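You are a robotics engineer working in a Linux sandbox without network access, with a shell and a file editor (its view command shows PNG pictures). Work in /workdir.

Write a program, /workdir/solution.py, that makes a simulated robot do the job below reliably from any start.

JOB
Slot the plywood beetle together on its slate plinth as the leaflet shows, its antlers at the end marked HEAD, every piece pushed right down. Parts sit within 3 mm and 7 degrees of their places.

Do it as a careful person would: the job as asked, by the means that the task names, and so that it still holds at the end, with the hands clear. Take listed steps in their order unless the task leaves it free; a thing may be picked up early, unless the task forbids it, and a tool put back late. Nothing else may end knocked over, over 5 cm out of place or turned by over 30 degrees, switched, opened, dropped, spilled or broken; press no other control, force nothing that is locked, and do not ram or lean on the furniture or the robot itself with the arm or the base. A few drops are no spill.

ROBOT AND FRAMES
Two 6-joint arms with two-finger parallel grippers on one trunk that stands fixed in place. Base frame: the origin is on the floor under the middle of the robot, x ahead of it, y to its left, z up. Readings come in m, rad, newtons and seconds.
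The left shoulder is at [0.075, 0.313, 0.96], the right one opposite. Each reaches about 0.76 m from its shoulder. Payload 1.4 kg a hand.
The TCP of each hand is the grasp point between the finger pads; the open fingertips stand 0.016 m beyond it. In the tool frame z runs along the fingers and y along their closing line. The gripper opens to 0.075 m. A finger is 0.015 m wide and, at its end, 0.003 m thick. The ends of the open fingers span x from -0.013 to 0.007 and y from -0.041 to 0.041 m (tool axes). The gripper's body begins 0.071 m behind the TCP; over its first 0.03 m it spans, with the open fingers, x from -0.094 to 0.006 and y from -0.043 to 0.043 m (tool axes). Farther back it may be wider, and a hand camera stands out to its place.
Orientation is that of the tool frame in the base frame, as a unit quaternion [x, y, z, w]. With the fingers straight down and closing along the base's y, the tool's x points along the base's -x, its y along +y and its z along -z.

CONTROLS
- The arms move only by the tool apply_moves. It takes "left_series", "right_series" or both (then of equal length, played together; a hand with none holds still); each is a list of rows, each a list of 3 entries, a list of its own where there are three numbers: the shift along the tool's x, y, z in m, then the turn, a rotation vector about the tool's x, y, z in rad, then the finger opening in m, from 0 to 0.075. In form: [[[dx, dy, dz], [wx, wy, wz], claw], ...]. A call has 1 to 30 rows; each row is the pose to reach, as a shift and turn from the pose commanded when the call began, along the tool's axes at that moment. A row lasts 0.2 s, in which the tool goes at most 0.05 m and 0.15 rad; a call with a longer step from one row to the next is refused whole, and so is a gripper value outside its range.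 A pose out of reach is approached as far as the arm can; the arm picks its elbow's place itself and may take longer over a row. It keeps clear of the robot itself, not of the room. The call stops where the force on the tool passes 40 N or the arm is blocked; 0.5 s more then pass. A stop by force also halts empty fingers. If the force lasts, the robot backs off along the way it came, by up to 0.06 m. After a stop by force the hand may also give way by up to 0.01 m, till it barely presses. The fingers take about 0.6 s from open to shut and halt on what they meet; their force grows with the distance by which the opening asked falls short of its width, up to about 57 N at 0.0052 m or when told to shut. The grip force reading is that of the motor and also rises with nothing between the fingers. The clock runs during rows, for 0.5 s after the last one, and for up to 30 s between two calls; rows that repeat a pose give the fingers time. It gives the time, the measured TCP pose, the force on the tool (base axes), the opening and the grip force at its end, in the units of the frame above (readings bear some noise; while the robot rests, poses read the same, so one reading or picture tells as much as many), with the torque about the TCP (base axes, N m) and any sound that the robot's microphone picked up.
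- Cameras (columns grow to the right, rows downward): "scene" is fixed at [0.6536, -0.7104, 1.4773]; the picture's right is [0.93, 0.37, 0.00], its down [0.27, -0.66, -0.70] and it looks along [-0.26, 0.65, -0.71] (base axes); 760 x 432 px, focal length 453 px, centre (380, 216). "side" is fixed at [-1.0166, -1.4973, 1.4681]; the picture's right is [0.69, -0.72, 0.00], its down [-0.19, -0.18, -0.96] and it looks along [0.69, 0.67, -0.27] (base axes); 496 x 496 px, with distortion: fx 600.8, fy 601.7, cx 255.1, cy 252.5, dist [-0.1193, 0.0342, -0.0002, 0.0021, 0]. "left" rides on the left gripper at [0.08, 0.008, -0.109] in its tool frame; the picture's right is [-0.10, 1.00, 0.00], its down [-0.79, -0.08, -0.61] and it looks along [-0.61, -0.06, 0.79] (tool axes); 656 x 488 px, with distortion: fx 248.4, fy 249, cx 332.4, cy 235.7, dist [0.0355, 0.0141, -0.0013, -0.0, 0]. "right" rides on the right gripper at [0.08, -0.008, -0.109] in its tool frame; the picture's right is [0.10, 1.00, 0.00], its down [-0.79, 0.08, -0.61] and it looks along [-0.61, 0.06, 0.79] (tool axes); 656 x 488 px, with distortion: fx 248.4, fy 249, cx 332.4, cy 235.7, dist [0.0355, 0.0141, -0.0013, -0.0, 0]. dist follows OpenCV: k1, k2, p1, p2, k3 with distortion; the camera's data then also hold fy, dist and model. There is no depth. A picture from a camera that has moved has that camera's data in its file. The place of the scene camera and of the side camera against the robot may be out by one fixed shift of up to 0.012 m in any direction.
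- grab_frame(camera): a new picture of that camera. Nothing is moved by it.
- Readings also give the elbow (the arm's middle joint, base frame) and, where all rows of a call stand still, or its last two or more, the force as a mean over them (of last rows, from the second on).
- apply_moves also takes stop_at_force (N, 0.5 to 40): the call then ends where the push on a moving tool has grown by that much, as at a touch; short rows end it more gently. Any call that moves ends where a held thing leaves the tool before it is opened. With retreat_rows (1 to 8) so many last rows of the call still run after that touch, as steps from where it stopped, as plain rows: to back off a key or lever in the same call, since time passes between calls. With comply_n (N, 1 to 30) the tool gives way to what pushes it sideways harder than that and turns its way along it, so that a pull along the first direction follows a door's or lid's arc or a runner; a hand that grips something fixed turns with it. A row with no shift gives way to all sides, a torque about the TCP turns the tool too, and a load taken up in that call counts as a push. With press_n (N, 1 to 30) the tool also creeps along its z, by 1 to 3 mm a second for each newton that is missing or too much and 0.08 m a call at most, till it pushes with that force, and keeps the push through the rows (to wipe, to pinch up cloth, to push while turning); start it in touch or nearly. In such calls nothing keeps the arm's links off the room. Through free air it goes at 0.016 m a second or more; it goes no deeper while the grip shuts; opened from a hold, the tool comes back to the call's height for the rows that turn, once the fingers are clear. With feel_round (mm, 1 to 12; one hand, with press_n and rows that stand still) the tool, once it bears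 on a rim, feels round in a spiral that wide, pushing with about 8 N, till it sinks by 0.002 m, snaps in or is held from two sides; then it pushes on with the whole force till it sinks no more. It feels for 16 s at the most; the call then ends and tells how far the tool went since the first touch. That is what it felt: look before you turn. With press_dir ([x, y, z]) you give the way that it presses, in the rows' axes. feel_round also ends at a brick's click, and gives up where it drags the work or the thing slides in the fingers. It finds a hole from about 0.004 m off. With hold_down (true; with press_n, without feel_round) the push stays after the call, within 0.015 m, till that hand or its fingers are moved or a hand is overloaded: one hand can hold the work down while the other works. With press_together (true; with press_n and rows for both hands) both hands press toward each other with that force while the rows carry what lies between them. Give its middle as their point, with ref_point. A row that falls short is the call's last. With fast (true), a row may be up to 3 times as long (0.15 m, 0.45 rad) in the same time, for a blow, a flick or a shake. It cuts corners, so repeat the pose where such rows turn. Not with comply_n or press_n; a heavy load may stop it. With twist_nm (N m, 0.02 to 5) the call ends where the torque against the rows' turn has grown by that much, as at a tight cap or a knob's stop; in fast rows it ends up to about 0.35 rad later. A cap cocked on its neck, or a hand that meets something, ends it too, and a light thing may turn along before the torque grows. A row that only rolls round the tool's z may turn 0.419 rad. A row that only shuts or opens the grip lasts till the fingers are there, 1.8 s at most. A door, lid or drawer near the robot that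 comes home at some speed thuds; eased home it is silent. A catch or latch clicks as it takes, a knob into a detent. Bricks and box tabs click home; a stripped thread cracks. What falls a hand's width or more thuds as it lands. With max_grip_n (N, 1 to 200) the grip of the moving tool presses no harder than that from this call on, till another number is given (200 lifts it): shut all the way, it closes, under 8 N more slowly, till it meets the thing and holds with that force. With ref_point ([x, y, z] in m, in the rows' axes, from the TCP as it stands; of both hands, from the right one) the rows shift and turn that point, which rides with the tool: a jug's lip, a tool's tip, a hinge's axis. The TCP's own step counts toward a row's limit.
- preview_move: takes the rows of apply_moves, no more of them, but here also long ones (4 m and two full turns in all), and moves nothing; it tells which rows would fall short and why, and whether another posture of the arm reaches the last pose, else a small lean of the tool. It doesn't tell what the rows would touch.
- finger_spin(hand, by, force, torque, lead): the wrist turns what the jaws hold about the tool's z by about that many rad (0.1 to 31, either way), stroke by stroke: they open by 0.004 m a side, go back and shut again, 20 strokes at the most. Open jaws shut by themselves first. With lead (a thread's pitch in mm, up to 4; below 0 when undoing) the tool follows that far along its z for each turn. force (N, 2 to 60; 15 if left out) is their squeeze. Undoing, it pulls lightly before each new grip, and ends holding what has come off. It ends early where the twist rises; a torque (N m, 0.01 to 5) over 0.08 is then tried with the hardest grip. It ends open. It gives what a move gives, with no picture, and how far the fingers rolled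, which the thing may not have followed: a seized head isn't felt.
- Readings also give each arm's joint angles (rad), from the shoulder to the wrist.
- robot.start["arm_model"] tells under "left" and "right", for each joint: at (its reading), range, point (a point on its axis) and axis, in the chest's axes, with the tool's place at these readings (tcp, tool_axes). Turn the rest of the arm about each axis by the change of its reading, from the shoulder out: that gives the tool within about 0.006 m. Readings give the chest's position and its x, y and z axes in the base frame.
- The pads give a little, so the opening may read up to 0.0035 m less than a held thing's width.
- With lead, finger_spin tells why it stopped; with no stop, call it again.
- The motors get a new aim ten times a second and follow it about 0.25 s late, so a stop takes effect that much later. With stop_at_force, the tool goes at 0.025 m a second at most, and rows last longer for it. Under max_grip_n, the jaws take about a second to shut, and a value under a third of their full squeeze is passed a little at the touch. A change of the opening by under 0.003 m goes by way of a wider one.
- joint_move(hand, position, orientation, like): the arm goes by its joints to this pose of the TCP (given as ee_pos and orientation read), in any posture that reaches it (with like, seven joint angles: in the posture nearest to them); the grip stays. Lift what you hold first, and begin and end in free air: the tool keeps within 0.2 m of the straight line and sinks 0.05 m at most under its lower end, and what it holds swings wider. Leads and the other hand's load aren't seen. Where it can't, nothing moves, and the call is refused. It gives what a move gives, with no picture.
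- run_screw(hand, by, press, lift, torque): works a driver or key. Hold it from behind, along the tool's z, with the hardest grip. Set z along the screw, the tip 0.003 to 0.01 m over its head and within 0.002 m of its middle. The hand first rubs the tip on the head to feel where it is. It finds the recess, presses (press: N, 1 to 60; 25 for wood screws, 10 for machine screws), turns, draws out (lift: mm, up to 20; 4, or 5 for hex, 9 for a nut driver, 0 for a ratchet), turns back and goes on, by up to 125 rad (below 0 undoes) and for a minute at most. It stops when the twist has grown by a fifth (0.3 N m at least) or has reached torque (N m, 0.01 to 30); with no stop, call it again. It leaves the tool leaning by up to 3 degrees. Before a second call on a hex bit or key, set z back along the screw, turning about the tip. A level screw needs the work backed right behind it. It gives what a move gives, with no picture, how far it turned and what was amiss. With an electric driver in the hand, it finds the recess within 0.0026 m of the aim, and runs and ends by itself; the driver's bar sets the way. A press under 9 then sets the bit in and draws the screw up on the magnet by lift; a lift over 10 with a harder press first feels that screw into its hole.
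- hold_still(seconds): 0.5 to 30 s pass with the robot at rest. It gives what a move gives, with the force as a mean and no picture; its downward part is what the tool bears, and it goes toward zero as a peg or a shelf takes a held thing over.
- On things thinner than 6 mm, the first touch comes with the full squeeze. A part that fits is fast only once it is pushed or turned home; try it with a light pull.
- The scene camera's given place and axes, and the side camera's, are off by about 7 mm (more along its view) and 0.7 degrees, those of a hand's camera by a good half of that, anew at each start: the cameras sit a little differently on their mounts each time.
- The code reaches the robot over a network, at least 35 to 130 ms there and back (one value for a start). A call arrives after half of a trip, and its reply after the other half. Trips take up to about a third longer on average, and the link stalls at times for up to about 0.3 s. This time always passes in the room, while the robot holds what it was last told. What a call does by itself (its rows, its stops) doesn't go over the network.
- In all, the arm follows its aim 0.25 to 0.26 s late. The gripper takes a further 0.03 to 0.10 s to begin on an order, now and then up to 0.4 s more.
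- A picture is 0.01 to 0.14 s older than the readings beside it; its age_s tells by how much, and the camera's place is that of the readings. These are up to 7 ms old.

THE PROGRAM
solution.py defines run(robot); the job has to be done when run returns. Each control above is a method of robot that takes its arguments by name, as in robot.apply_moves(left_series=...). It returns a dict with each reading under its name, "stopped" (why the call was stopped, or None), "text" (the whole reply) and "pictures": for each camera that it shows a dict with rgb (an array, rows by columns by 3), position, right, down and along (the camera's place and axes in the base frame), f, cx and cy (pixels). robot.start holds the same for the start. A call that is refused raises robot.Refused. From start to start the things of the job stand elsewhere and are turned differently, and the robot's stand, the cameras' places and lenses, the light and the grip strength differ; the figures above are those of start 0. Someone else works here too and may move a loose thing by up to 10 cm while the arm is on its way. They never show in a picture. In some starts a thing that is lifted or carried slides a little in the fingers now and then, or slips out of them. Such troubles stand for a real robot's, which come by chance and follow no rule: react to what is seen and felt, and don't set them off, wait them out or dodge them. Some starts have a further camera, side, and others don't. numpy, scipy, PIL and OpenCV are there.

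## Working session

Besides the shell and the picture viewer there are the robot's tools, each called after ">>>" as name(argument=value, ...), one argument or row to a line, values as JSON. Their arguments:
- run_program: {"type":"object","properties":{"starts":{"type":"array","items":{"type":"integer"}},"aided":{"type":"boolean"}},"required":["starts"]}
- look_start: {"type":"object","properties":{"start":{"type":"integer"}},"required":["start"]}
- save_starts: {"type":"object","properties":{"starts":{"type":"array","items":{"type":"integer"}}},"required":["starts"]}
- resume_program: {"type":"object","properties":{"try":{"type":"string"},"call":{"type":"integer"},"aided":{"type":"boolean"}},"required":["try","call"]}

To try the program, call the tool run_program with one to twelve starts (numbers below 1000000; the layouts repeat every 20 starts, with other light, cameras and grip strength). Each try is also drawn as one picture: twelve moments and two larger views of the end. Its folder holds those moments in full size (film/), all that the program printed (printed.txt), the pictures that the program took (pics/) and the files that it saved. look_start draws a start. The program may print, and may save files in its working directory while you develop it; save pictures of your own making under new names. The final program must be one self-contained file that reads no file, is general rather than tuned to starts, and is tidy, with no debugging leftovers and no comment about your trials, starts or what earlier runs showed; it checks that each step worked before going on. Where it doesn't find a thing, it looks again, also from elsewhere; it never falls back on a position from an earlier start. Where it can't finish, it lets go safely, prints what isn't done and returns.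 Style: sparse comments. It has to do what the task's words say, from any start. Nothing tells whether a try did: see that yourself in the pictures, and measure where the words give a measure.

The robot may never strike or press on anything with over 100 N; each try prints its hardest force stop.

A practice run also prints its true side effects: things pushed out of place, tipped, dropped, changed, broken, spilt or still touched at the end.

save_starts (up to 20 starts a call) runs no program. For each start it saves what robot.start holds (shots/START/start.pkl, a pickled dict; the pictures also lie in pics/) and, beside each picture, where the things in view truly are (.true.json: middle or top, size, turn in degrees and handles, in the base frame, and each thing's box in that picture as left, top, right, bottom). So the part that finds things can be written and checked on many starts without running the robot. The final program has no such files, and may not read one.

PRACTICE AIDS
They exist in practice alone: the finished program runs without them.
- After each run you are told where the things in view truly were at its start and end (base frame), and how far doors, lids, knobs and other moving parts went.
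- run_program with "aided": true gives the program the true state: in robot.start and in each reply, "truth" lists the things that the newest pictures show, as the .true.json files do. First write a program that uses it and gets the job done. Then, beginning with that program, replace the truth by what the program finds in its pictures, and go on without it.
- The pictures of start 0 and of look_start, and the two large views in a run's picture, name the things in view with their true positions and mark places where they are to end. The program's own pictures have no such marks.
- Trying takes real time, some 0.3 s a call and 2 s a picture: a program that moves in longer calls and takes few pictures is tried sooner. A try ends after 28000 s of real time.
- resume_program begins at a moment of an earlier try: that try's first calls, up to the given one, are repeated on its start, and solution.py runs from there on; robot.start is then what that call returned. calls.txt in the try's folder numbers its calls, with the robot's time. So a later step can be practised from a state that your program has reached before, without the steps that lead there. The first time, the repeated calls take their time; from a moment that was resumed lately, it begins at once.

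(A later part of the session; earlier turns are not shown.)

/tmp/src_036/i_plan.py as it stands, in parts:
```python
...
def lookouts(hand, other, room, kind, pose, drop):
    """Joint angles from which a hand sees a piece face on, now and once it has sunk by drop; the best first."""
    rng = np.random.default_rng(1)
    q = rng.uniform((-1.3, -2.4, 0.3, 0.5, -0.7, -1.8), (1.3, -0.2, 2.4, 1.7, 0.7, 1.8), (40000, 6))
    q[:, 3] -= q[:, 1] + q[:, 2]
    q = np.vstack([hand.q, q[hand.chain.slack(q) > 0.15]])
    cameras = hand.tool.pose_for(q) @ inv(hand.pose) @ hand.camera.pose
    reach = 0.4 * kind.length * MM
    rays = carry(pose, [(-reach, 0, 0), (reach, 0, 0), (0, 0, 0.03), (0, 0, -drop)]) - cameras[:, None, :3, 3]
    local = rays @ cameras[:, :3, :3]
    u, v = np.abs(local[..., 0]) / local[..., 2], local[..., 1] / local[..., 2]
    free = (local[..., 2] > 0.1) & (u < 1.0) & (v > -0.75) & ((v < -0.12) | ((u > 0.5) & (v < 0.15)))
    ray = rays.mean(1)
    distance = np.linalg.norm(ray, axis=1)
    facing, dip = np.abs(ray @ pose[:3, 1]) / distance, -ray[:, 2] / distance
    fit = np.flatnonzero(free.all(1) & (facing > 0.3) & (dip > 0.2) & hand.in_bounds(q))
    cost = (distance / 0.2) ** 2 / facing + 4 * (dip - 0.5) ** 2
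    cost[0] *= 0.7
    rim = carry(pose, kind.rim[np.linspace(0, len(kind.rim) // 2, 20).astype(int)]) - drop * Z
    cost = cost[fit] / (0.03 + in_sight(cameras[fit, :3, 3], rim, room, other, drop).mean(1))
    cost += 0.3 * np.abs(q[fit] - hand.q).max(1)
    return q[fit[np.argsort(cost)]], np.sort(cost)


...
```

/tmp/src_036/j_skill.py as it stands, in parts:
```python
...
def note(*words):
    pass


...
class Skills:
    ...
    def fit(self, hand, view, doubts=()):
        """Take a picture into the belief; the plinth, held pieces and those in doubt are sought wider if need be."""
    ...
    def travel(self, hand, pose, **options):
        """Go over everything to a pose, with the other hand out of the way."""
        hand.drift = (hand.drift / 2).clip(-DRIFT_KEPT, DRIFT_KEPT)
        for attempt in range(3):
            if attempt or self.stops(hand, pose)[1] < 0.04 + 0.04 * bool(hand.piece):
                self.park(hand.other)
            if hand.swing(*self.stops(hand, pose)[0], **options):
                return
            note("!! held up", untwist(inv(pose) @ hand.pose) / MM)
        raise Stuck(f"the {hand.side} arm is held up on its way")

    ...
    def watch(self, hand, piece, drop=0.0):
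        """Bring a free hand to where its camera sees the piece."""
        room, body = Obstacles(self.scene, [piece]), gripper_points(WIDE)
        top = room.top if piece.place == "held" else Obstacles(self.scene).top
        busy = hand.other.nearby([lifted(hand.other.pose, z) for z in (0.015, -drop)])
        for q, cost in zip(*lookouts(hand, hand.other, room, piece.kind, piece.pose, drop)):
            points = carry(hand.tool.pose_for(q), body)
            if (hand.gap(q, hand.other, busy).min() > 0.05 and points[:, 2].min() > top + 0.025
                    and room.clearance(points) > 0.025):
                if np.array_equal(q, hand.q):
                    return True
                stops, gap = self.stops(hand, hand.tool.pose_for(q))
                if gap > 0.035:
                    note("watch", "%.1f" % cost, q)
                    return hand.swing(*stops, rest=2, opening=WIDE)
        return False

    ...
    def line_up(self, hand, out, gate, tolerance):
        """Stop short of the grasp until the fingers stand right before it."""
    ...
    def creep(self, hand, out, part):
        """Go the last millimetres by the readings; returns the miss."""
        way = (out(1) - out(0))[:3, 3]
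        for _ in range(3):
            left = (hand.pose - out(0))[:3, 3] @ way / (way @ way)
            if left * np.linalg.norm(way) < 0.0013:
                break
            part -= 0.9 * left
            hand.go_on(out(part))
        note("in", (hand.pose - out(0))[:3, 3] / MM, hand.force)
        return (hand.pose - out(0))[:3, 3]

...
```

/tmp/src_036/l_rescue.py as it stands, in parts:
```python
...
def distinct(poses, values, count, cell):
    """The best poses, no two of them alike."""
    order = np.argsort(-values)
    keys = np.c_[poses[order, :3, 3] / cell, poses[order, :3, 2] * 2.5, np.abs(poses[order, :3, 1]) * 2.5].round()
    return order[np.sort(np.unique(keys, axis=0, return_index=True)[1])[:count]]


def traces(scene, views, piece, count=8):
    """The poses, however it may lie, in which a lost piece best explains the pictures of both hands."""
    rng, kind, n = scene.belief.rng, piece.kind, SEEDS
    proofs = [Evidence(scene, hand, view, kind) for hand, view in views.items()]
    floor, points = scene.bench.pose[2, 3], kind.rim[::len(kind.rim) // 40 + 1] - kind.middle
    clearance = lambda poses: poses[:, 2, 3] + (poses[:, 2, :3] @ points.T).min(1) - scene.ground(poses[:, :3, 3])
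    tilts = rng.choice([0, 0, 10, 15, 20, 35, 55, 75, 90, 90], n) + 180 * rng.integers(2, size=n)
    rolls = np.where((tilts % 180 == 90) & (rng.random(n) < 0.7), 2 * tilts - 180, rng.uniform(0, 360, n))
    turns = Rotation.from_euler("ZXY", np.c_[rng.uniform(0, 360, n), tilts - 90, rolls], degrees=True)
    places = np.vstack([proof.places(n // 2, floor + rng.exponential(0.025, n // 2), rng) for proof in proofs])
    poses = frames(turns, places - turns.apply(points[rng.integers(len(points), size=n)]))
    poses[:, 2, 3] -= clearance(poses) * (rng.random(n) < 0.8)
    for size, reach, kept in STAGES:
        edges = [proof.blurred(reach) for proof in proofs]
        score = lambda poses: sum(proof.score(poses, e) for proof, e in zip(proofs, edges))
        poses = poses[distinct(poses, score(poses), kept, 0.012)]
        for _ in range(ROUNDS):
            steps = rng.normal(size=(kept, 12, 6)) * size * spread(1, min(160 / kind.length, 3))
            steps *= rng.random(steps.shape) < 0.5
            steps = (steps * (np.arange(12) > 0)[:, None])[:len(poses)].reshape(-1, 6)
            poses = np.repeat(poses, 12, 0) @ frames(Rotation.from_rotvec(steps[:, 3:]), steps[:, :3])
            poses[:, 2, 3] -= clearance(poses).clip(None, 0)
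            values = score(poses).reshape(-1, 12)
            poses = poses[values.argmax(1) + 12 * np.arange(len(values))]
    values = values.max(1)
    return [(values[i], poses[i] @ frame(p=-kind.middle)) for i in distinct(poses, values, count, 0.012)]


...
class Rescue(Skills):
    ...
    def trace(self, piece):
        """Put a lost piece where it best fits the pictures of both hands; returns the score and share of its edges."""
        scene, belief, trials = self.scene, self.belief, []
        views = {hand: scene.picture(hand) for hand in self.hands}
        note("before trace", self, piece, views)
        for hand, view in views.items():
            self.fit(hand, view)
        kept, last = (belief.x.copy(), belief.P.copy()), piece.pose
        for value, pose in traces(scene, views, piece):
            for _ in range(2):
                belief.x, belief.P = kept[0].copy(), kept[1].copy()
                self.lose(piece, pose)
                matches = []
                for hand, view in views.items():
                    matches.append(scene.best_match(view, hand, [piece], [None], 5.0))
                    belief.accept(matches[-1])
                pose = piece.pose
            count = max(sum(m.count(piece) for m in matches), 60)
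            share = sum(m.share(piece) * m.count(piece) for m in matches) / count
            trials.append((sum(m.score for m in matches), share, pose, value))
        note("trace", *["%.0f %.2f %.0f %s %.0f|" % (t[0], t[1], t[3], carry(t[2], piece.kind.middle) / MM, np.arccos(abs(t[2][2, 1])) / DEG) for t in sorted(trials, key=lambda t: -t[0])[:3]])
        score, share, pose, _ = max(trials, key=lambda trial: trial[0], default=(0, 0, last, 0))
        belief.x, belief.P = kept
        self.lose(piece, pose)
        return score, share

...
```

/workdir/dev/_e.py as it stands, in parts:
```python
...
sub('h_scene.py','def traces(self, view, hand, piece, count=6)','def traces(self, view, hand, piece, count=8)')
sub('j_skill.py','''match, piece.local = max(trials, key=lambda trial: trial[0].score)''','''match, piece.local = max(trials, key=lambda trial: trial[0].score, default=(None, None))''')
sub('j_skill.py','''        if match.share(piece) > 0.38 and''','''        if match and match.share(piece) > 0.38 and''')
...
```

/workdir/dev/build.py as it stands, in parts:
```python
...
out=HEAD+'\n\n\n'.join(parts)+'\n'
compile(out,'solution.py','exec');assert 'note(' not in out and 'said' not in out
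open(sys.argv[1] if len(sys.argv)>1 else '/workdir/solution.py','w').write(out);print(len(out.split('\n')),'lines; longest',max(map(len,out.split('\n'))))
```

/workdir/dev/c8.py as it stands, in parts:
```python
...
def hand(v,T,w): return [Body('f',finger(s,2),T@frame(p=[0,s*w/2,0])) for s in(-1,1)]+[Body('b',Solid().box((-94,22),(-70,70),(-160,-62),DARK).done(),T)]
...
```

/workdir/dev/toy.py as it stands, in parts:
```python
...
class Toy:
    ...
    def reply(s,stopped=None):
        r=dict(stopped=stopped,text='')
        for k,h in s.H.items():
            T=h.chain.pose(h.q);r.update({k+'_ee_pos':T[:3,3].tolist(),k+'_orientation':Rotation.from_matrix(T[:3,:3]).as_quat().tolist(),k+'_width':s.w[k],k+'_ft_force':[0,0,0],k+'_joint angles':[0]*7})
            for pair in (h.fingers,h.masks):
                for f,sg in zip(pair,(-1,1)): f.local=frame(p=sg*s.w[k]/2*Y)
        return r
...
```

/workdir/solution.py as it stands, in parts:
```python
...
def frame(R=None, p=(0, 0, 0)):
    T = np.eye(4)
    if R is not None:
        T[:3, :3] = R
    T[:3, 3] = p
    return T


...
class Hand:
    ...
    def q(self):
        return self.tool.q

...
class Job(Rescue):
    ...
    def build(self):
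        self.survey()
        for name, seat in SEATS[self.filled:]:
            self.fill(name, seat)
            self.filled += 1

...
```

```bash
cd /workdir; cat > /tmp/e3.py <<'EOF'
import sys
sys.path.insert(0,'dev'); from ed import *
sub('j_skill.py','for q, cost in zip(*lookouts(hand, hand.other, room, piece.kind, piece.pose, drop)):','for q in lookouts(hand, hand.other, room, piece.kind, piece.pose, drop):')
sub('j_skill.py','note("watch", "%.1f" % cost, q)','note("watch", q)')
sub('i_plan.py','return q[fit[np.argsort(cost)]], np.sort(cost)','return q[fit[np.argsort(cost)]]')
sub('j_skill.py','''        for attempt in range(3):
            self.line_up(hand, out, gate, tolerance)''','''        for _ in range(3):
            self.line_up(hand, out, gate, tolerance)''')
sub('l_rescue.py','''    values = values.max(1)
    return [(values[i], poses[i] @ frame(p=-kind.middle)) for i in distinct(poses, values, count, 0.012)]''','''    return poses[distinct(poses, values.max(1), count, 0.012)] @ frame(p=-kind.middle)''')
sub('l_rescue.py','for value, pose in traces(','for pose in traces(')
sub('l_rescue.py','share, pose, value))','share, pose))')
sub('l_rescue.py','"%.0f %.2f %.0f %s %.0f|" % (t[0], t[1], t[3],','"%.0f %.2f %s %.0f|" % (t[0], t[1],')
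sub('l_rescue.py','score, share, pose, _ = max(trials, key=lambda trial: trial[0], default=(0, 0, last, 0))','score, share, pose = max(trials, key=lambda trial: trial[0], default=(0, 0, last))')
EOF
python /tmp/e3.py; python dev/build.py; python - <<'EOF'
import ast
t=ast.parse(open('/workdir/solution.py').read())
st={n.attr for n in ast.walk(t) if isinstance(n,ast.Attribute) and isinstance(n.ctx,ast.Store)}
ld={n.attr for n in ast.walk(t) if isinstance(n,ast.Attribute) and isinstance(n.ctx,ast.Load)}
print(st-ld)
EOF
grep -n "\.force\|\.sd\b" solution.py; grep -n "force" dev/lib.py | head
```

```text
2548 lines; longest 120
{'force'}
823:        self.width, self.force = reply[self.side + "_width"], np.array(reply[self.side + "_ft_force"])
1082:            start[hand.camera.at.start + 2] += depth * hand.camera.sd[2]
```

```bash
cd /workdir; python - <<'EOF'
s=open('dev/build.py').read()
s=s.replace("compile(out,","a='self.width, self.force = reply[self.side + \"_width\"], np.array(reply[self.side + \"_ft_force\"])';assert a in out\nout=out.replace(a,'self.width = reply[self.side + \"_width\"]')\ncompile(out,")
open('dev/build.py','w').write(s)
EOF
python dev/build.py; sed -n 820,826p solution.py; cp solution.py /tmp/solution_036.py; rm -rf /tmp/src_036; cp -r src /tmp/src_036; cd dev; cat toy.py | head -70
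```

```text
2548 lines; longest 120
        self.tool.lean = np.tanh((self.command - self.q) / (0.5 * FRICTION))
        self.belief.fade(self.tool.at, np.exp(-moved / 0.15 - min(moved / 0.02, 0.1)), DRIFT)
        self.belief.refresh()
        self.width = reply[self.side + "_width"]
        self.angles = list(reply[self.side + "_joint angles"])
        gap = max(self.width, self.piece.pinch.width if self.piece and self.opening < self.width else 0)
        for pair in (self.fingers, self.masks):
from lib import *
class Toy:
    class Refused(Exception): pass
    def __init__(s,st,events=None):
        s.start=Fake(st).start;s.S=ideal(st);s.cmd={h.side:h.chain.pose(h.q) for h in s.S.hands};s.w={k:.075 for k in s.cmd};s.n=0;s.events=events or (lambda s:None);s.rng=np.random.default_rng(0)
        s.H={h.side:h for h in s.S.hands}
    def reply(s,stopped=None):
        r=dict(stopped=stopped,text='')
        for k,h in s.H.items():
            T=h.chain.pose(h.q);r.update({k+'_ee_pos':T[:3,3].tolist(),k+'_orientation':Rotation.from_matrix(T[:3,:3]).as_quat().tolist(),k+'_width':s.w[k],k+'_ft_force':[0,0,0],k+'_joint angles':[0]*7})
            for pair in (h.fingers,h.masks):
                for f,sg in zip(pair,(-1,1)): f.local=frame(p=sg*s.w[k]/2*Y)
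        return r
    def floor(s,p):
        loc=inv(s.S.plinth.pose)@p.pose
        for name,seat in sum(STEPS,[]):
            if name==p.name and np.linalg.norm((loc-seat)[:2,3])<.013: return (s.S.plinth.pose@seat)[2,3]
        z=s.S.ground(p.pose[:3,3])
        return z if z==z else .746
    def goto(s,h,T):
        q=h.chain.solve(T)
        if h.chain.slack(q)<0 or q[2]<0.01: note('TOY out of reach',q)
        q0=h.q;f=s.floor(h.piece) if h.piece else 0;z0=h.piece.pose[2,3] if h.piece else 0
        h.tool.q=h.q.clip(q-FRICTION,q+FRICTION);h.tool.lean=np.tanh((q-h.q)/(.5*FRICTION));s.S.belief.refresh()
        if h.piece:
            z=h.piece.pose[2,3]
            if f>.76 and z0<f+.009 and z<f+.009:
                h.tool.q=h.chain.solve(lifted(h.chain.pose(q0),z-z0));s.S.belief.refresh();z=h.piece.pose[2,3]
            if z<f or (z0<f+.001 and (h.chain.pose(q)[2,3]<h.chain.pose(q0)[2,3])):
                h.tool.q=q0+(h.q-q0)*np.clip((z0-f)/max(z0-z,1e-6),0,1)*(z0>f+.001);s.S.belief.refresh()
    def apply_moves(s,max_grip_n=None,**a):
        (k,rows),=a.items();k=k[:-7];h=s.H[k];o=s.cmd[k];last=o;assert 1<=len(rows)<=30
        for d,w,c in rows:
            T=o@twist(np.r_[d,w]);st=untwist(inv(last)@T);assert np.linalg.norm(st[:3])<.05 and np.linalg.norm(st[3:])<.15 and 0<=c<=.075;last=T
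            s.goto(h,T)
            if c<.005 and not h.piece and s.w[k]>.005:
                for p in s.S.pieces:
                    if p.kind.distance(carry(inv(p.pose)@h.pose,[[0,0,.01]]))[0]<.006:
                        G=grasps(p.name)[0];G=G[np.abs(G-inv(p.pose)@h.pose)[:,:3].__mul__([1,1,1,30]).sum((1,2)).argmin()];Skills.take_up(None,h,p,G,pinch_of(p,G));break
            if c>.008 and h.piece:
                p=h.piece;h.piece=None
                if p.parent is h.tool:
                    T2=frame(turn(Z*yawof(p.pose)*DEG),[*p.pose[:2,3],s.floor(p)]);L=inv(s.S.plinth.pose)@T2;L=min([L+0]*0+[w for n,se in sum(STEPS,[]) if n==p.name for w in (se,se@spin(2,np.pi)) if np.abs(w-L)[:3].__mul__([1,1,1,30]).max()<.45] or [L],key=lambda w:np.abs(w-L).sum());p.put(s.S.plinth,L,IN_GROOVE);p.place='seated'
            s.w[k]=max(c,h.piece.pinch.width-.0005 if h.piece else 0)
        s.cmd[k]=last;s.n+=1;s.events(s);return s.reply()
    def joint_move(s,hand,position,orientation,like):
        s.cmd[hand]=frame(Rotation.from_quat(orientation).as_matrix(),position);s.goto(s.H[hand],s.cmd[hand]);return s.reply()
    def hold_still(s,seconds): return s.reply()
    def grab_frame(s,camera):
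        h=s.H[camera];T=h.chain.pose(h.q)@h.camera.local;p=dict(s.start['pictures'][camera],position=T[:3,3],right=T[:3,0],down=T[:3,1],along=T[:3,2],dist=[0]*5);p['fy']=p['f']
        v=View(p);v.pose=h.camera.pose;B=s.S.slabs+s.S.pieces+[b for x in s.S.hands for b in x.fingers+[x.palm]]+[s.S.bench]
        big=copy(v);big.f,big.c,big.w,big.h=2*v.f,2*v.c+.5,2*v.w,2*v.h
        ids,_,col,_=big.render(B);im=cv2.resize(np.nan_to_num(col,nan=200)[ids].astype(np.float32),(v.w,v.h),interpolation=cv2.INTER_AREA)
        p['rgb']=(cv2.GaussianBlur(im,(0,0),.6)+s.rng.normal(size=im.shape)*2).clip(0,255).astype(np.uint8)
        return dict(pictures={camera:p},text='',stopped=None)
if __name__=='__main__':
    os.makedirs('/tmp/toy'+sys.argv[1],exist_ok=True);os.chdir('/tmp/toy'+sys.argv[1])
    run(Counted(Toy(int(sys.argv[1]))))
```

>>> run_program(
  starts=[500,501,502,503,504,505,506,507,508,509],
)

```text
start 500: the program ran to its end; ended at 1129 s after 543 calls; force stops 0; side effects: none; picture: runs/036_start500/film.png
truly, at the start (base frame, m): slate plinth middle [0.522, 0.025, 0.746], turned -163.0 degrees; leg arch middle [0.435, -0.225, 0.774], turned -90.0 degrees; leg arch middle [0.505, -0.225, 0.774], turned -90.0 degrees; leg arch middle [0.575, -0.225, 0.774], turned -90.0 degrees; beetle spine middle [0.65, -0.28, 0.778], turned -90.0 degrees; antlers middle [0.655, 0.37, 0.78], turned -90.0 degrees; head piece middle [0.46, 0.37, 0.765], turned -90.0 degrees; neck shield middle [0.59, 0.37, 0.768], turned -90.0 degrees; middle rib middle [0.435, 0.25, 0.769], turned -90.0 degrees; large rib middle [0.545, 0.25, 0.774], turned -90.0 degrees; large rib middle [0.6, 0.25, 0.774], turned -90.0 degrees; large rib middle [0.655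, 0.25, 0.774], turned -90.0 degrees; middle rib middle [0.49, 0.25, 0.769], turned -90.0 degrees; tail rib middle [0.525, 0.37, 0.765], turned -90.0 degrees; wing case middle [0.505, -0.36, 0.769], turned -90.0 degrees; wing case middle [0.575, -0.36, 0.769], turned -90.0 degrees
truly, at the end (base frame, m): slate plinth middle [0.488, 0.024, 0.746], turned -163.0 degrees; leg arch middle [0.501, 0.029, 0.77], turned -73.0 degrees; leg arch middle [0.555, 0.045, 0.77], turned -73.0 degrees; leg arch middle [0.421, 0.004, 0.77], turned 107.0 degrees; beetle spine middle [0.488, 0.024, 0.803], turned -163.0 degrees; antlers middle [0.595, 0.057, 0.828], turned -73.0 degrees; head piece middle [0.568, 0.049, 0.812], turned 107.0 degrees; neck shield middle [0.542, 0.04, 0.816], turned 107.0 degrees; middle rib middle [0.515, 0.033, 0.817], turned -73.0 degrees; large rib middle [0.488, 0.024, 0.821], turned 107.0 degrees; large rib middle [0.461, 0.016, 0.821], turned -73.0 degrees; large rib middle [0.434, 0.008, 0.821], turned -74.0 degrees; middle rib middle [0.408, 0.0, 0.817], turned -74.0 degrees; tail rib middle [0.381, -0.008, 0.812], turned -73.0 degrees; wing case middle [0.453, 0.042, 0.836], turned 17.0 degrees; wing case middle [0.469, -0.01, 0.836], turned 17.0 degrees
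The beetle is built, with every piece right down.

start 501: the program ran to its end; ended at 1224 s after 582 calls; force stops 0; side effects: none; picture: runs/036_start501/film.png
truly, at the start (base frame, m): slate plinth middle [0.534, -0.021, 0.746], turned 101.0 degrees; leg arch middle [0.435, -0.275, 0.774], turned -90.0 degrees; leg arch middle [0.505, -0.275, 0.774], turned -90.0 degrees; leg arch middle [0.575, -0.275, 0.774], turned -90.0 degrees; beetle spine middle [0.65, -0.33, 0.778], turned -90.0 degrees; antlers middle [0.655, 0.32, 0.78], turned -90.0 degrees; head piece middle [0.46, 0.32, 0.765], turned -90.0 degrees; neck shield middle [0.59, 0.32, 0.768], turned -90.0 degrees; middle rib middle [0.435, 0.2, 0.769], turned -90.0 degrees; large rib middle [0.545, 0.2, 0.774], turned -90.0 degrees; large rib middle [0.6, 0.2, 0.774], turned -90.0 degrees; large rib middle [0.655, 0.2, 0.774], turned -90.0 degrees; middle rib middle [0.49, 0.2, 0.769], turned -90.0 degrees; tail rib middle [0.525, 0.32, 0.765], turned -90.0 degrees; wing case middle [0.505, -0.41, 0.769], turned -90.0 degrees; wing case middle [0.575, -0.41, 0.769], turned -90.0 degrees
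truly, at the end (base frame, m): slate plinth middle [0.498, -0.022, 0.746], turned 100.0 degrees; leg arch middle [0.5, -0.036, 0.77], turned 10.0 degrees; leg arch middle [0.509, -0.091, 0.77], turned 10.0 degrees; leg arch middle [0.486, 0.047, 0.77], turned -170.0 degrees; beetle spine middle [0.498, -0.022, 0.804], turned 100.0 degrees; antlers middle [0.516, -0.132, 0.828], turned -170.0 degrees; head piece middle [0.511, -0.104, 0.812], turned 10.0 degrees; neck shield middle [0.507, -0.077, 0.816], turned -170.0 degrees; middle rib middle [0.502, -0.049, 0.817], turned 10.0 degrees; large rib middle [0.497, -0.021, 0.821], turned 13.0 degrees; large rib middle [0.493, 0.006, 0.822], turned 13.0 degrees; large rib middle [0.488, 0.034, 0.822], turned -167.0 degrees; middle rib middle [0.484, 0.061, 0.817], turned 10.0 degrees; tail rib middle [0.479, 0.089, 0.813], turned 10.0 degrees; wing case middle [0.519, 0.012, 0.837], turned 100.0 degrees; wing case middle [0.466, 0.0, 0.836], turned 100.0 degrees
The beetle is built, with every piece right down.

start 502: the program ran to its end; ended at 998 s after 488 calls; force stops 0; side effects: none; picture: runs/036_start502/film.png
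truly, at the start (base frame, m): slate plinth middle [0.474, 0.017, 0.746], turned -83.0 degrees; leg arch middle [0.385, -0.225, 0.774], turned -90.0 degrees; leg arch middle [0.455, -0.225, 0.774], turned -90.0 degrees; leg arch middle [0.525, -0.225, 0.774], turned -90.0 degrees; beetle spine middle [0.6, -0.28, 0.778], turned -90.0 degrees; antlers middle [0.605, 0.37, 0.78], turned -90.0 degrees; head piece middle [0.41, 0.37, 0.765], turned -90.0 degrees; neck shield middle [0.54, 0.37, 0.768], turned -90.0 degrees; middle rib middle [0.385, 0.25, 0.769], turned -90.0 degrees; large rib middle [0.495, 0.25, 0.774], turned -90.0 degrees; large rib middle [0.55, 0.25, 0.774], turned -90.0 degrees; large rib middle [0.605, 0.25, 0.774], turned -90.0 degrees; middle rib middle [0.44, 0.25, 0.769], turned -90.0 degrees; tail rib middle [0.475, 0.37, 0.765], turned -90.0 degrees; wing case middle [0.455, -0.36, 0.769], turned -90.0 degrees; wing case middle [0.525, -0.36, 0.769], turned -90.0 degrees
truly, at the end (base frame, m): slate plinth middle [0.474, 0.017, 0.746], turned -83.0 degrees; leg arch middle [0.472, 0.031, 0.77], turned -173.0 degrees; leg arch middle [0.465, 0.086, 0.77], turned -173.0 degrees; leg arch middle [0.482, -0.052, 0.77], turned -173.0 degrees; beetle spine middle [0.473, 0.017, 0.803], turned -83.0 degrees; antlers middle [0.46, 0.128, 0.828], turned 8.0 degrees; head piece middle [0.463, 0.1, 0.812], turned -173.0 degrees; neck shield middle [0.467, 0.073, 0.816], turned -173.0 degrees; middle rib middle [0.47, 0.045, 0.817], turned -173.0 degrees; large rib middle [0.474, 0.017, 0.821], turned 7.0 degrees; large rib middle [0.477, -0.011, 0.821], turned 7.0 degrees; large rib middle [0.48, -0.038, 0.821], turned 7.0 degrees; middle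 rib middle [0.483, -0.066, 0.817], turned 6.0 degrees; tail rib middle [0.486, -0.094, 0.812], turned 7.0 degrees; wing case middle [0.45, -0.014, 0.836], turned 96.0 degrees; wing case middle [0.504, -0.007, 0.836], turned 96.0 degrees
The beetle is built, with every piece right down.

start 503: the program ran to its end; ended at 1027 s after 486 calls; force stops 0; side effects: none; picture: runs/036_start503/film.png
truly, at the start (base frame, m): slate plinth middle [0.405, 0.01, 0.746], turned -100.0 degrees; leg arch middle [0.285, -0.225, 0.774], turned -90.0 degrees; leg arch middle [0.355, -0.225, 0.774], turned -90.0 degrees; leg arch middle [0.425, -0.225, 0.774], turned -90.0 degrees; beetle spine middle [0.5, -0.28, 0.778], turned -90.0 degrees; antlers middle [0.505, 0.37, 0.78], turned -90.0 degrees; head piece middle [0.31, 0.37, 0.765], turned -90.0 degrees; neck shield middle [0.44, 0.37, 0.768], turned -90.0 degrees; middle rib middle [0.285, 0.25, 0.769], turned -90.0 degrees; large rib middle [0.395, 0.25, 0.774], turned -90.0 degrees; large rib middle [0.45, 0.25, 0.774], turned -90.0 degrees; large rib middle [0.505, 0.25, 0.774], turned -90.0 degrees; middle rib middle [0.34, 0.25, 0.769], turned -90.0 degrees; tail rib middle [0.375, 0.37, 0.765], turned -90.0 degrees; wing case middle [0.355, -0.36, 0.769], turned -90.0 degrees; wing case middle [0.425, -0.36, 0.769], turned -90.0 degrees
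truly, at the end (base frame, m): slate plinth middle [0.405, 0.01, 0.746], turned -100.0 degrees; leg arch middle [0.408, 0.024, 0.77], turned 170.0 degrees; leg arch middle [0.417, 0.079, 0.77], turned 170.0 degrees; leg arch middle [0.393, -0.059, 0.77], turned 170.0 degrees; beetle spine middle [0.405, 0.01, 0.803], turned -100.0 degrees; antlers middle [0.425, 0.12, 0.828], turned 170.0 degrees; head piece middle [0.42, 0.092, 0.812], turned 170.0 degrees; neck shield middle [0.415, 0.065, 0.816], turned -10.0 degrees; middle rib middle [0.41, 0.038, 0.817], turned 170.0 degrees; large rib middle [0.405, 0.01, 0.821], turned -10.0 degrees; large rib middle [0.4, -0.018, 0.821], turned 170.0 degrees; large rib middle [0.396, -0.045, 0.821], turned -10.0 degrees; middle rib middle [0.391, -0.073, 0.817], turned -10.0 degrees; tail rib middle [0.386, -0.1, 0.812], turned 170.0 degrees; wing case middle [0.374, -0.013, 0.836], turned 80.0 degrees; wing case middle [0.427, -0.022, 0.836], turned 80.0 degrees
The beetle is built, with every piece right down.

start 504: the program ran to its end; ended at 930 s after 454 calls; force stops 0; side effects: none; picture: runs/036_start504/film.png
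truly, at the start (base frame, m): slate plinth middle [0.319, 0.029, 0.746], turned 70.0 degrees; leg arch middle [0.235, -0.225, 0.774], turned -90.0 degrees; leg arch middle [0.305, -0.225, 0.774], turned -90.0 degrees; leg arch middle [0.375, -0.225, 0.774], turned -90.0 degrees; beetle spine middle [0.45, -0.28, 0.778], turned -90.0 degrees; antlers middle [0.455, 0.37, 0.78], turned -90.0 degrees; head piece middle [0.26, 0.37, 0.765], turned -90.0 degrees; neck shield middle [0.39, 0.37, 0.768], turned -90.0 degrees; middle rib middle [0.235, 0.25, 0.769], turned -90.0 degrees; large rib middle [0.345, 0.25, 0.774], turned -90.0 degrees; large rib middle [0.4, 0.25, 0.774], turned -90.0 degrees; large rib middle [0.455, 0.25, 0.774], turned -90.0 degrees; middle rib middle [0.29, 0.25, 0.769], turned -90.0 degrees; tail rib middle [0.325, 0.37, 0.765], turned -90.0 degrees; wing case middle [0.305, -0.36, 0.769], turned -90.0 degrees; wing case middle [0.375, -0.36, 0.769], turned -90.0 degrees
truly, at the end (base frame, m): slate plinth middle [0.319, 0.029, 0.746], turned 70.0 degrees; leg arch middle [0.315, 0.015, 0.77], turned -20.0 degrees; leg arch middle [0.295, -0.037, 0.77], turned -20.0 degrees; leg arch middle [0.343, 0.094, 0.77], turned -20.0 degrees; beetle spine middle [0.319, 0.028, 0.803], turned 70.0 degrees; antlers middle [0.28, -0.076, 0.828], turned -20.0 degrees; head piece middle [0.192, 0.019, 0.759], turned 91.0 degrees; neck shield middle [0.3, -0.024, 0.816], turned -20.0 degrees; middle rib middle [0.309, 0.002, 0.817], turned -21.0 degrees; large rib middle [0.319, 0.028, 0.821], turned -20.0 degrees; large rib middle [0.329, 0.054, 0.821], turned -20.0 degrees; large rib middle [0.338, 0.081, 0.821], turned -20.0 degrees; middle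 rib middle [0.348, 0.107, 0.817], turned -20.0 degrees; tail rib middle [0.358, 0.133, 0.812], turned -20.0 degrees; wing case middle [0.305, -0.36, 0.769], turned -90.0 degrees; wing case middle [0.375, -0.36, 0.769], turned -90.0 degrees
Stopped: the head piece does not go in. Not done: head piece, wing case, wing case, name plate.

start 505: the program ran to its end; ended at 995 s after 491 calls; force stops 0; side effects: none; picture: runs/036_start505/film.png
truly, at the start (base frame, m): slate plinth middle [0.495, -0.029, 0.746], turned -113.0 degrees; leg arch middle [0.385, -0.275, 0.774], turned -90.0 degrees; leg arch middle [0.455, -0.275, 0.774], turned -90.0 degrees; leg arch middle [0.525, -0.275, 0.774], turned -90.0 degrees; beetle spine middle [0.6, -0.33, 0.778], turned -90.0 degrees; antlers middle [0.605, 0.32, 0.78], turned -90.0 degrees; head piece middle [0.41, 0.32, 0.765], turned -90.0 degrees; neck shield middle [0.54, 0.32, 0.768], turned -90.0 degrees; middle rib middle [0.385, 0.2, 0.769], turned -90.0 degrees; large rib middle [0.495, 0.2, 0.774], turned -90.0 degrees; large rib middle [0.55, 0.2, 0.774], turned -90.0 degrees; large rib middle [0.605, 0.2, 0.774], turned -90.0 degrees; middle rib middle [0.44, 0.2, 0.769], turned -90.0 degrees; tail rib middle [0.475, 0.32, 0.765], turned -90.0 degrees; wing case middle [0.455, -0.41, 0.769], turned -90.0 degrees; wing case middle [0.525, -0.41, 0.769], turned -90.0 degrees
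truly, at the end (base frame, m): slate plinth middle [0.495, -0.029, 0.746], turned -113.0 degrees; leg arch middle [0.5, -0.016, 0.77], turned 157.0 degrees; leg arch middle [0.523, 0.035, 0.77], turned -23.0 degrees; leg arch middle [0.468, -0.093, 0.77], turned 157.0 degrees; beetle spine middle [0.495, -0.029, 0.803], turned -113.0 degrees; antlers middle [0.54, 0.074, 0.828], turned 157.0 degrees; head piece middle [0.528, 0.049, 0.812], turned 157.0 degrees; neck shield middle [0.518, 0.023, 0.816], turned 156.0 degrees; middle rib middle [0.506, -0.003, 0.817], turned -23.0 degrees; large rib middle [0.495, -0.028, 0.821], turned -21.0 degrees; large rib middle [0.484, -0.054, 0.821], turned -21.0 degrees; large rib middle [0.473, -0.08, 0.821], turned -21.0 degrees; middle rib middle [0.462, -0.105, 0.817], turned -24.0 degrees; tail rib middle [0.451, -0.131, 0.812], turned 157.0 degrees; wing case middle [0.459, -0.044, 0.836], turned 66.0 degrees; wing case middle [0.509, -0.064, 0.836], turned 67.0 degrees
The beetle is built, with every piece right down.

start 506: the program ran to its end; ended at 1118 s after 554 calls; force stops 0; side effects: none; picture: runs/036_start506/film.png
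truly, at the start (base frame, m): slate plinth middle [0.377, 0.069, 0.746], turned -87.0 degrees; leg arch middle [0.285, -0.175, 0.774], turned -90.0 degrees; leg arch middle [0.355, -0.175, 0.774], turned -90.0 degrees; leg arch middle [0.425, -0.175, 0.774], turned -90.0 degrees; beetle spine middle [0.5, -0.23, 0.778], turned -90.0 degrees; antlers middle [0.505, 0.42, 0.78], turned -90.0 degrees; head piece middle [0.31, 0.42, 0.765], turned -90.0 degrees; neck shield middle [0.44, 0.42, 0.768], turned -90.0 degrees; middle rib middle [0.285, 0.3, 0.769], turned -90.0 degrees; large rib middle [0.395, 0.3, 0.774], turned -90.0 degrees; large rib middle [0.45, 0.3, 0.774], turned -90.0 degrees; large rib middle [0.505, 0.3, 0.774], turned -90.0 degrees; middle rib middle [0.34, 0.3, 0.769], turned -90.0 degrees; tail rib middle [0.375, 0.42, 0.765], turned -90.0 degrees; wing case middle [0.355, -0.31, 0.769], turned -90.0 degrees; wing case middle [0.425, -0.31, 0.769], turned -90.0 degrees
truly, at the end (base frame, m): slate plinth middle [0.377, 0.069, 0.746], turned -87.0 degrees; leg arch middle [0.376, 0.083, 0.77], turned -177.0 degrees; leg arch middle [0.373, 0.139, 0.77], turned -177.0 degrees; leg arch middle [0.38, -0.001, 0.77], turned -177.0 degrees; beetle spine middle [0.377, 0.069, 0.803], turned -87.0 degrees; antlers middle [0.371, 0.181, 0.828], turned -176.0 degrees; head piece middle [0.372, 0.153, 0.812], turned -177.0 degrees; neck shield middle [0.374, 0.125, 0.816], turned -177.0 degrees; middle rib middle [0.375, 0.097, 0.817], turned -177.0 degrees; large rib middle [0.377, 0.069, 0.821], turned 3.0 degrees; large rib middle [0.378, 0.041, 0.821], turned -177.0 degrees; large rib middle [0.379, 0.013, 0.821], turned -177.0 degrees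; middle rib middle [0.381, -0.015, 0.817], turned -177.0 degrees; tail rib middle [0.382, -0.043, 0.812], turned 3.0 degrees; wing case middle [0.351, 0.04, 0.836], turned 93.0 degrees; wing case middle [0.405, 0.042, 0.836], turned 93.0 degrees
The beetle is built, with every piece right down.

start 507: the program ran to its end; ended at 1395 s after 635 calls; force stops 0; side effects: none; picture: runs/036_start507/film.png
truly, at the start (base frame, m): slate plinth middle [0.469, 0.128, 0.746], turned 171.0 degrees; leg arch middle [0.385, -0.175, 0.774], turned -90.0 degrees; leg arch middle [0.455, -0.175, 0.774], turned -90.0 degrees; leg arch middle [0.525, -0.175, 0.774], turned -90.0 degrees; beetle spine middle [0.6, -0.23, 0.778], turned -90.0 degrees; antlers middle [0.605, 0.42, 0.78], turned -90.0 degrees; head piece middle [0.41, 0.42, 0.765], turned -90.0 degrees; neck shield middle [0.54, 0.42, 0.768], turned -90.0 degrees; middle rib middle [0.385, 0.3, 0.769], turned -90.0 degrees; large rib middle [0.495, 0.3, 0.774], turned -90.0 degrees; large rib middle [0.55, 0.3, 0.774], turned -90.0 degrees; large rib middle [0.605, 0.3, 0.774], turned -90.0 degrees; middle rib middle [0.44, 0.3, 0.769], turned -90.0 degrees; tail rib middle [0.475, 0.42, 0.765], turned -90.0 degrees; wing case middle [0.455, -0.31, 0.769], turned -90.0 degrees; wing case middle [0.525, -0.31, 0.769], turned -90.0 degrees
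truly, at the end (base frame, m): slate plinth middle [0.435, 0.129, 0.746], turned 171.0 degrees; leg arch middle [0.449, 0.126, 0.77], turned -99.0 degrees; leg arch middle [0.505, 0.116, 0.77], turned -99.0 degrees; leg arch middle [0.366, 0.139, 0.77], turned -99.0 degrees; beetle spine middle [0.436, 0.128, 0.803], turned 171.0 degrees; antlers middle [0.546, 0.11, 0.828], turned 81.0 degrees; head piece middle [0.518, 0.114, 0.812], turned 81.0 degrees; neck shield middle [0.491, 0.119, 0.816], turned 81.0 degrees; middle rib middle [0.463, 0.124, 0.817], turned 81.0 degrees; large rib middle [0.436, 0.128, 0.821], turned 81.0 degrees; large rib middle [0.408, 0.132, 0.821], turned 81.0 degrees; large rib middle [0.381, 0.137, 0.821], turned -99.0 degrees; middle rib middle [0.353, 0.142, 0.817], turned 81.0 degrees; tail rib middle [0.326, 0.146, 0.812], turned 81.0 degrees; wing case middle [0.413, 0.159, 0.836], turned -9.0 degrees; wing case middle [0.404, 0.106, 0.836], turned -9.0 degrees
The beetle is built, with every piece right down.

start 508: the program ran to its end; ended at 1110 s after 547 calls; force stops 0; side effects: none; picture: runs/036_start508/film.png
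truly, at the start (base frame, m): slate plinth middle [0.491, -0.039, 0.746], turned -80.0 degrees; leg arch middle [0.385, -0.275, 0.774], turned -90.0 degrees; leg arch middle [0.455, -0.275, 0.774], turned -90.0 degrees; leg arch middle [0.525, -0.275, 0.774], turned -90.0 degrees; beetle spine middle [0.6, -0.33, 0.778], turned -90.0 degrees; antlers middle [0.605, 0.32, 0.78], turned -90.0 degrees; head piece middle [0.41, 0.32, 0.765], turned -90.0 degrees; neck shield middle [0.54, 0.32, 0.768], turned -90.0 degrees; middle rib middle [0.385, 0.2, 0.769], turned -90.0 degrees; large rib middle [0.495, 0.2, 0.774], turned -90.0 degrees; large rib middle [0.55, 0.2, 0.774], turned -90.0 degrees; large rib middle [0.605, 0.2, 0.774], turned -90.0 degrees; middle rib middle [0.44, 0.2, 0.769], turned -90.0 degrees; tail rib middle [0.475, 0.32, 0.765], turned -90.0 degrees; wing case middle [0.455, -0.41, 0.769], turned -90.0 degrees; wing case middle [0.525, -0.41, 0.769], turned -90.0 degrees
truly, at the end (base frame, m): slate plinth middle [0.491, -0.038, 0.746], turned -80.0 degrees; leg arch middle [0.489, -0.024, 0.77], turned -170.0 degrees; leg arch middle [0.48, 0.031, 0.77], turned -170.0 degrees; leg arch middle [0.503, -0.107, 0.77], turned -170.0 degrees; beetle spine middle [0.492, -0.038, 0.803], turned -80.0 degrees; antlers middle [0.473, 0.073, 0.828], turned 11.0 degrees; head piece middle [0.478, 0.045, 0.812], turned -169.0 degrees; neck shield middle [0.482, 0.017, 0.816], turned -170.0 degrees; middle rib middle [0.487, -0.01, 0.817], turned 10.0 degrees; large rib middle [0.492, -0.038, 0.821], turned 11.0 degrees; large rib middle [0.497, -0.065, 0.821], turned 12.0 degrees; large rib middle [0.501, -0.093, 0.821], turned -169.0 degrees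; middle rib middle [0.506, -0.121, 0.817], turned -170.0 degrees; tail rib middle [0.51, -0.148, 0.812], turned 10.0 degrees; wing case middle [0.47, -0.071, 0.836], turned 100.0 degrees; wing case middle [0.523, -0.06, 0.836], turned 100.0 degrees
The beetle is built, with every piece right down.

start 509: the program ran to its end; ended at 993 s after 477 calls; force stops 0; side effects: none; picture: runs/036_start509/film.png
truly, at the start (base frame, m): slate plinth middle [0.49, 0.071, 0.746], turned -114.0 degrees; leg arch middle [0.385, -0.175, 0.774], turned -90.0 degrees; leg arch middle [0.455, -0.175, 0.774], turned -90.0 degrees; leg arch middle [0.525, -0.175, 0.774], turned -90.0 degrees; beetle spine middle [0.6, -0.23, 0.778], turned -90.0 degrees; antlers middle [0.605, 0.42, 0.78], turned -90.0 degrees; head piece middle [0.41, 0.42, 0.765], turned -90.0 degrees; neck shield middle [0.54, 0.42, 0.768], turned -90.0 degrees; middle rib middle [0.385, 0.3, 0.769], turned -90.0 degrees; large rib middle [0.495, 0.3, 0.774], turned -90.0 degrees; large rib middle [0.55, 0.3, 0.774], turned -90.0 degrees; large rib middle [0.605, 0.3, 0.774], turned -90.0 degrees; middle rib middle [0.44, 0.3, 0.769], turned -90.0 degrees; tail rib middle [0.475, 0.42, 0.765], turned -90.0 degrees; wing case middle [0.455, -0.31, 0.769], turned -90.0 degrees; wing case middle [0.525, -0.31, 0.769], turned -90.0 degrees
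truly, at the end (base frame, m): slate plinth middle [0.491, 0.071, 0.746], turned -114.0 degrees; leg arch middle [0.496, 0.084, 0.77], turned -24.0 degrees; leg arch middle [0.519, 0.135, 0.77], turned -24.0 degrees; leg arch middle [0.462, 0.007, 0.77], turned 156.0 degrees; beetle spine middle [0.49, 0.071, 0.803], turned -114.0 degrees; antlers middle [0.536, 0.173, 0.828], turned 157.0 degrees; head piece middle [0.525, 0.147, 0.812], turned 156.0 degrees; neck shield middle [0.513, 0.122, 0.816], turned 156.0 degrees; middle rib middle [0.502, 0.097, 0.817], turned 156.0 degrees; large rib middle [0.491, 0.071, 0.821], turned 156.0 degrees; large rib middle [0.479, 0.046, 0.821], turned 155.0 degrees; large rib middle [0.468, 0.02, 0.821], turned 155.0 degrees; middle rib middle [0.456, -0.006, 0.817], turned 156.0 degrees; tail rib middle [0.445, -0.031, 0.812], turned 156.0 degrees; wing case middle [0.455, 0.057, 0.837], turned -114.0 degrees; wing case middle [0.504, 0.034, 0.836], turned 66.0 degrees
The beetle is built, with every piece right down.
```

View /workdir/runs/036_start504/film.png

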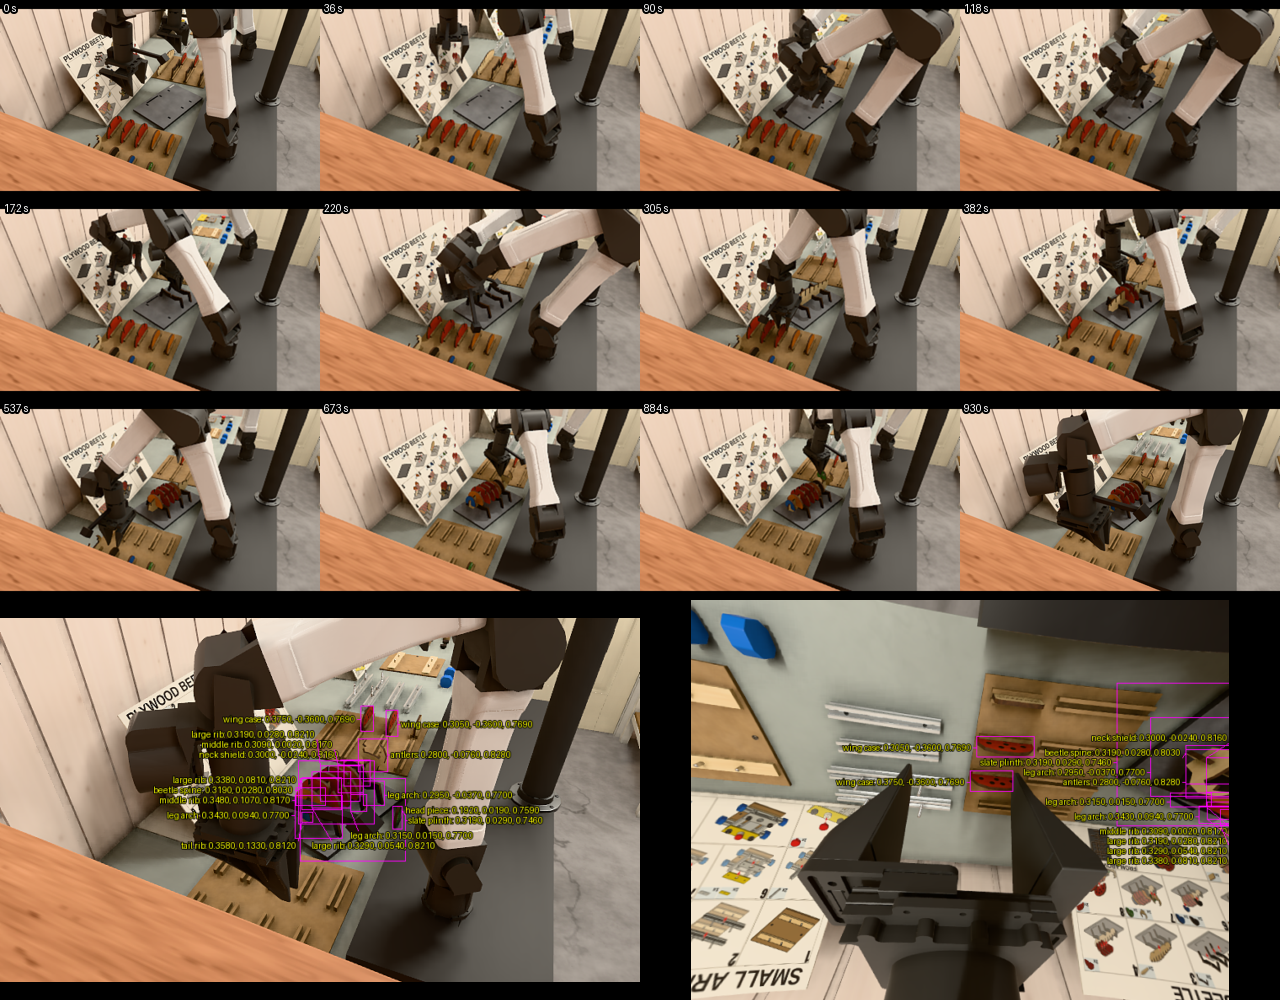

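```bash
cd /workdir; ls runs/036_start504 runs/036_start504/pics | head -40; ls runs/036_start504/pics | wc -l; tail -n 70 runs/036_start504/calls.txt | cut -c1-200
```

```text
runs/036_start504:
calls.txt
film
film.png
pics
printed.txt
solution.py

runs/036_start504/pics:
000_left.json
000_left.png
000_right.json
000_right.png
000_scene.json
000_scene.png
000_side.json
000_side.png
004_left.json
004_left.png
009_right.json
009_right.png
013_left.json
013_left.png
017_right.json
017_right.png
021_left.json
021_left.png
025_right.json
025_right.png
030_right.json
030_right.png
043_left.json
043_left.png
045_right.json
045_right.png
050_right.json
050_right.png
060_left.json
060_left.png
065_left.json
194
385 778.0 s grab_frame
386 779.5 s apply_moves
387 781.3 s apply_moves
388 782.4 s hold_still
389 782.5 s grab_frame
390 787.4 s apply_moves
391 794.1 s apply_moves
392 795.3 s apply_moves
393 801.9 s apply_moves
394 804.3 s apply_moves
395 805.4 s hold_still
396 805.5 s grab_frame
397 808.7 s apply_moves
398 810.1 s apply_moves
399 811.1 s apply_moves
400 814.3 s apply_moves
401 815.7 s apply_moves
402 817.8 s apply_moves
403 819.2 s apply_moves
404 826.0 s apply_moves
405 828.2 s apply_moves
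406 832.2 s apply_moves
407 833.3 s hold_still
408 833.4 s grab_frame
409 834.7 s hold_still
410 834.8 s grab_frame
411 839.0 s apply_moves
412 840.6 s apply_moves
413 842.2 s apply_moves
414 843.4 s apply_moves
415 844.5 s hold_still
416 844.6 s grab_frame
417 846.1 s apply_moves
418 848.4 s apply_moves
419 849.5 s hold_still
420 849.5 s grab_frame
421 856.7 s apply_moves
422 857.9 s apply_moves
423 858.9 s hold_still
424 859.0 s grab_frame
425 862.8 s apply_moves
426 865.8 s apply_moves
427 867.0 s apply_moves
428 869.2 s apply_moves
429 870.6 s apply_moves
430 877.3 s apply_moves
431 878.5 s apply_moves
432 879.8 s hold_still
433 879.9 s grab_frame
434 881.3 s hold_still
435 881.4 s grab_frame
436 882.9 s apply_moves
437 883.7 s apply_moves
438 896.9 s apply_moves
439 902.6 s apply_moves
440 903.8 s hold_still
441 903.8 s grab_frame
442 905.1 s hold_still
443 905.2 s grab_frame
444 908.2 s apply_moves
445 910.4 s apply_moves
446 911.6 s apply_moves
447 912.9 s apply_moves
448 914.1 s apply_moves
449 915.5 s apply_moves
450 917.0 s apply_moves
451 918.0 s hold_still
452 918.1 s grab_frame
453 924.4 s apply_moves
454 930.3 s apply_moves
```

```bash
cd /workdir; ls runs/036_start504/pics/*.png | tail -n 44 | xargs -n1 basename | tr '\n' ' '; python - <<'EOF'
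import glob,cv2,numpy as np
fs=sorted(glob.glob('/workdir/runs/036_start504/pics/*.png'))[-36:]
ims=[]
for f in fs:
    im=cv2.imread(f);im=cv2.resize(im[:330],(328,165),interpolation=cv2.INTER_AREA);cv2.putText(im,f.split('/')[-1][:-4],(3,14),0,.5,(0,255,255),1);ims.append(im)
cv2.imwrite('/workdir/pics/a.png',np.vstack([np.hstack(ims[i:i+6]) for i in range(0,36,6)]))
EOF
```

```text
272_right.png 277_right.png 280_left.png 290_right.png 292_left.png 299_right.png 303_right.png 307_left.png 316_right.png 318_left.png 326_right.png 330_right.png 333_left.png 342_right.png 344_left.png 350_right.png 354_right.png 357_left.png 367_right.png 369_left.png 378_right.png 383_right.png 387_right.png 389_left.png 393_right.png 402_right.png 404_left.png 411_right.png 417_right.png 424_left.png 426_right.png 431_left.png 435_left.png 443_left.png 455_right.png 457_left.png 464_right.png 468_right.png 472_left.png 481_right.png 483_left.png 490_right.png 492_left.png 501_right.png 
```

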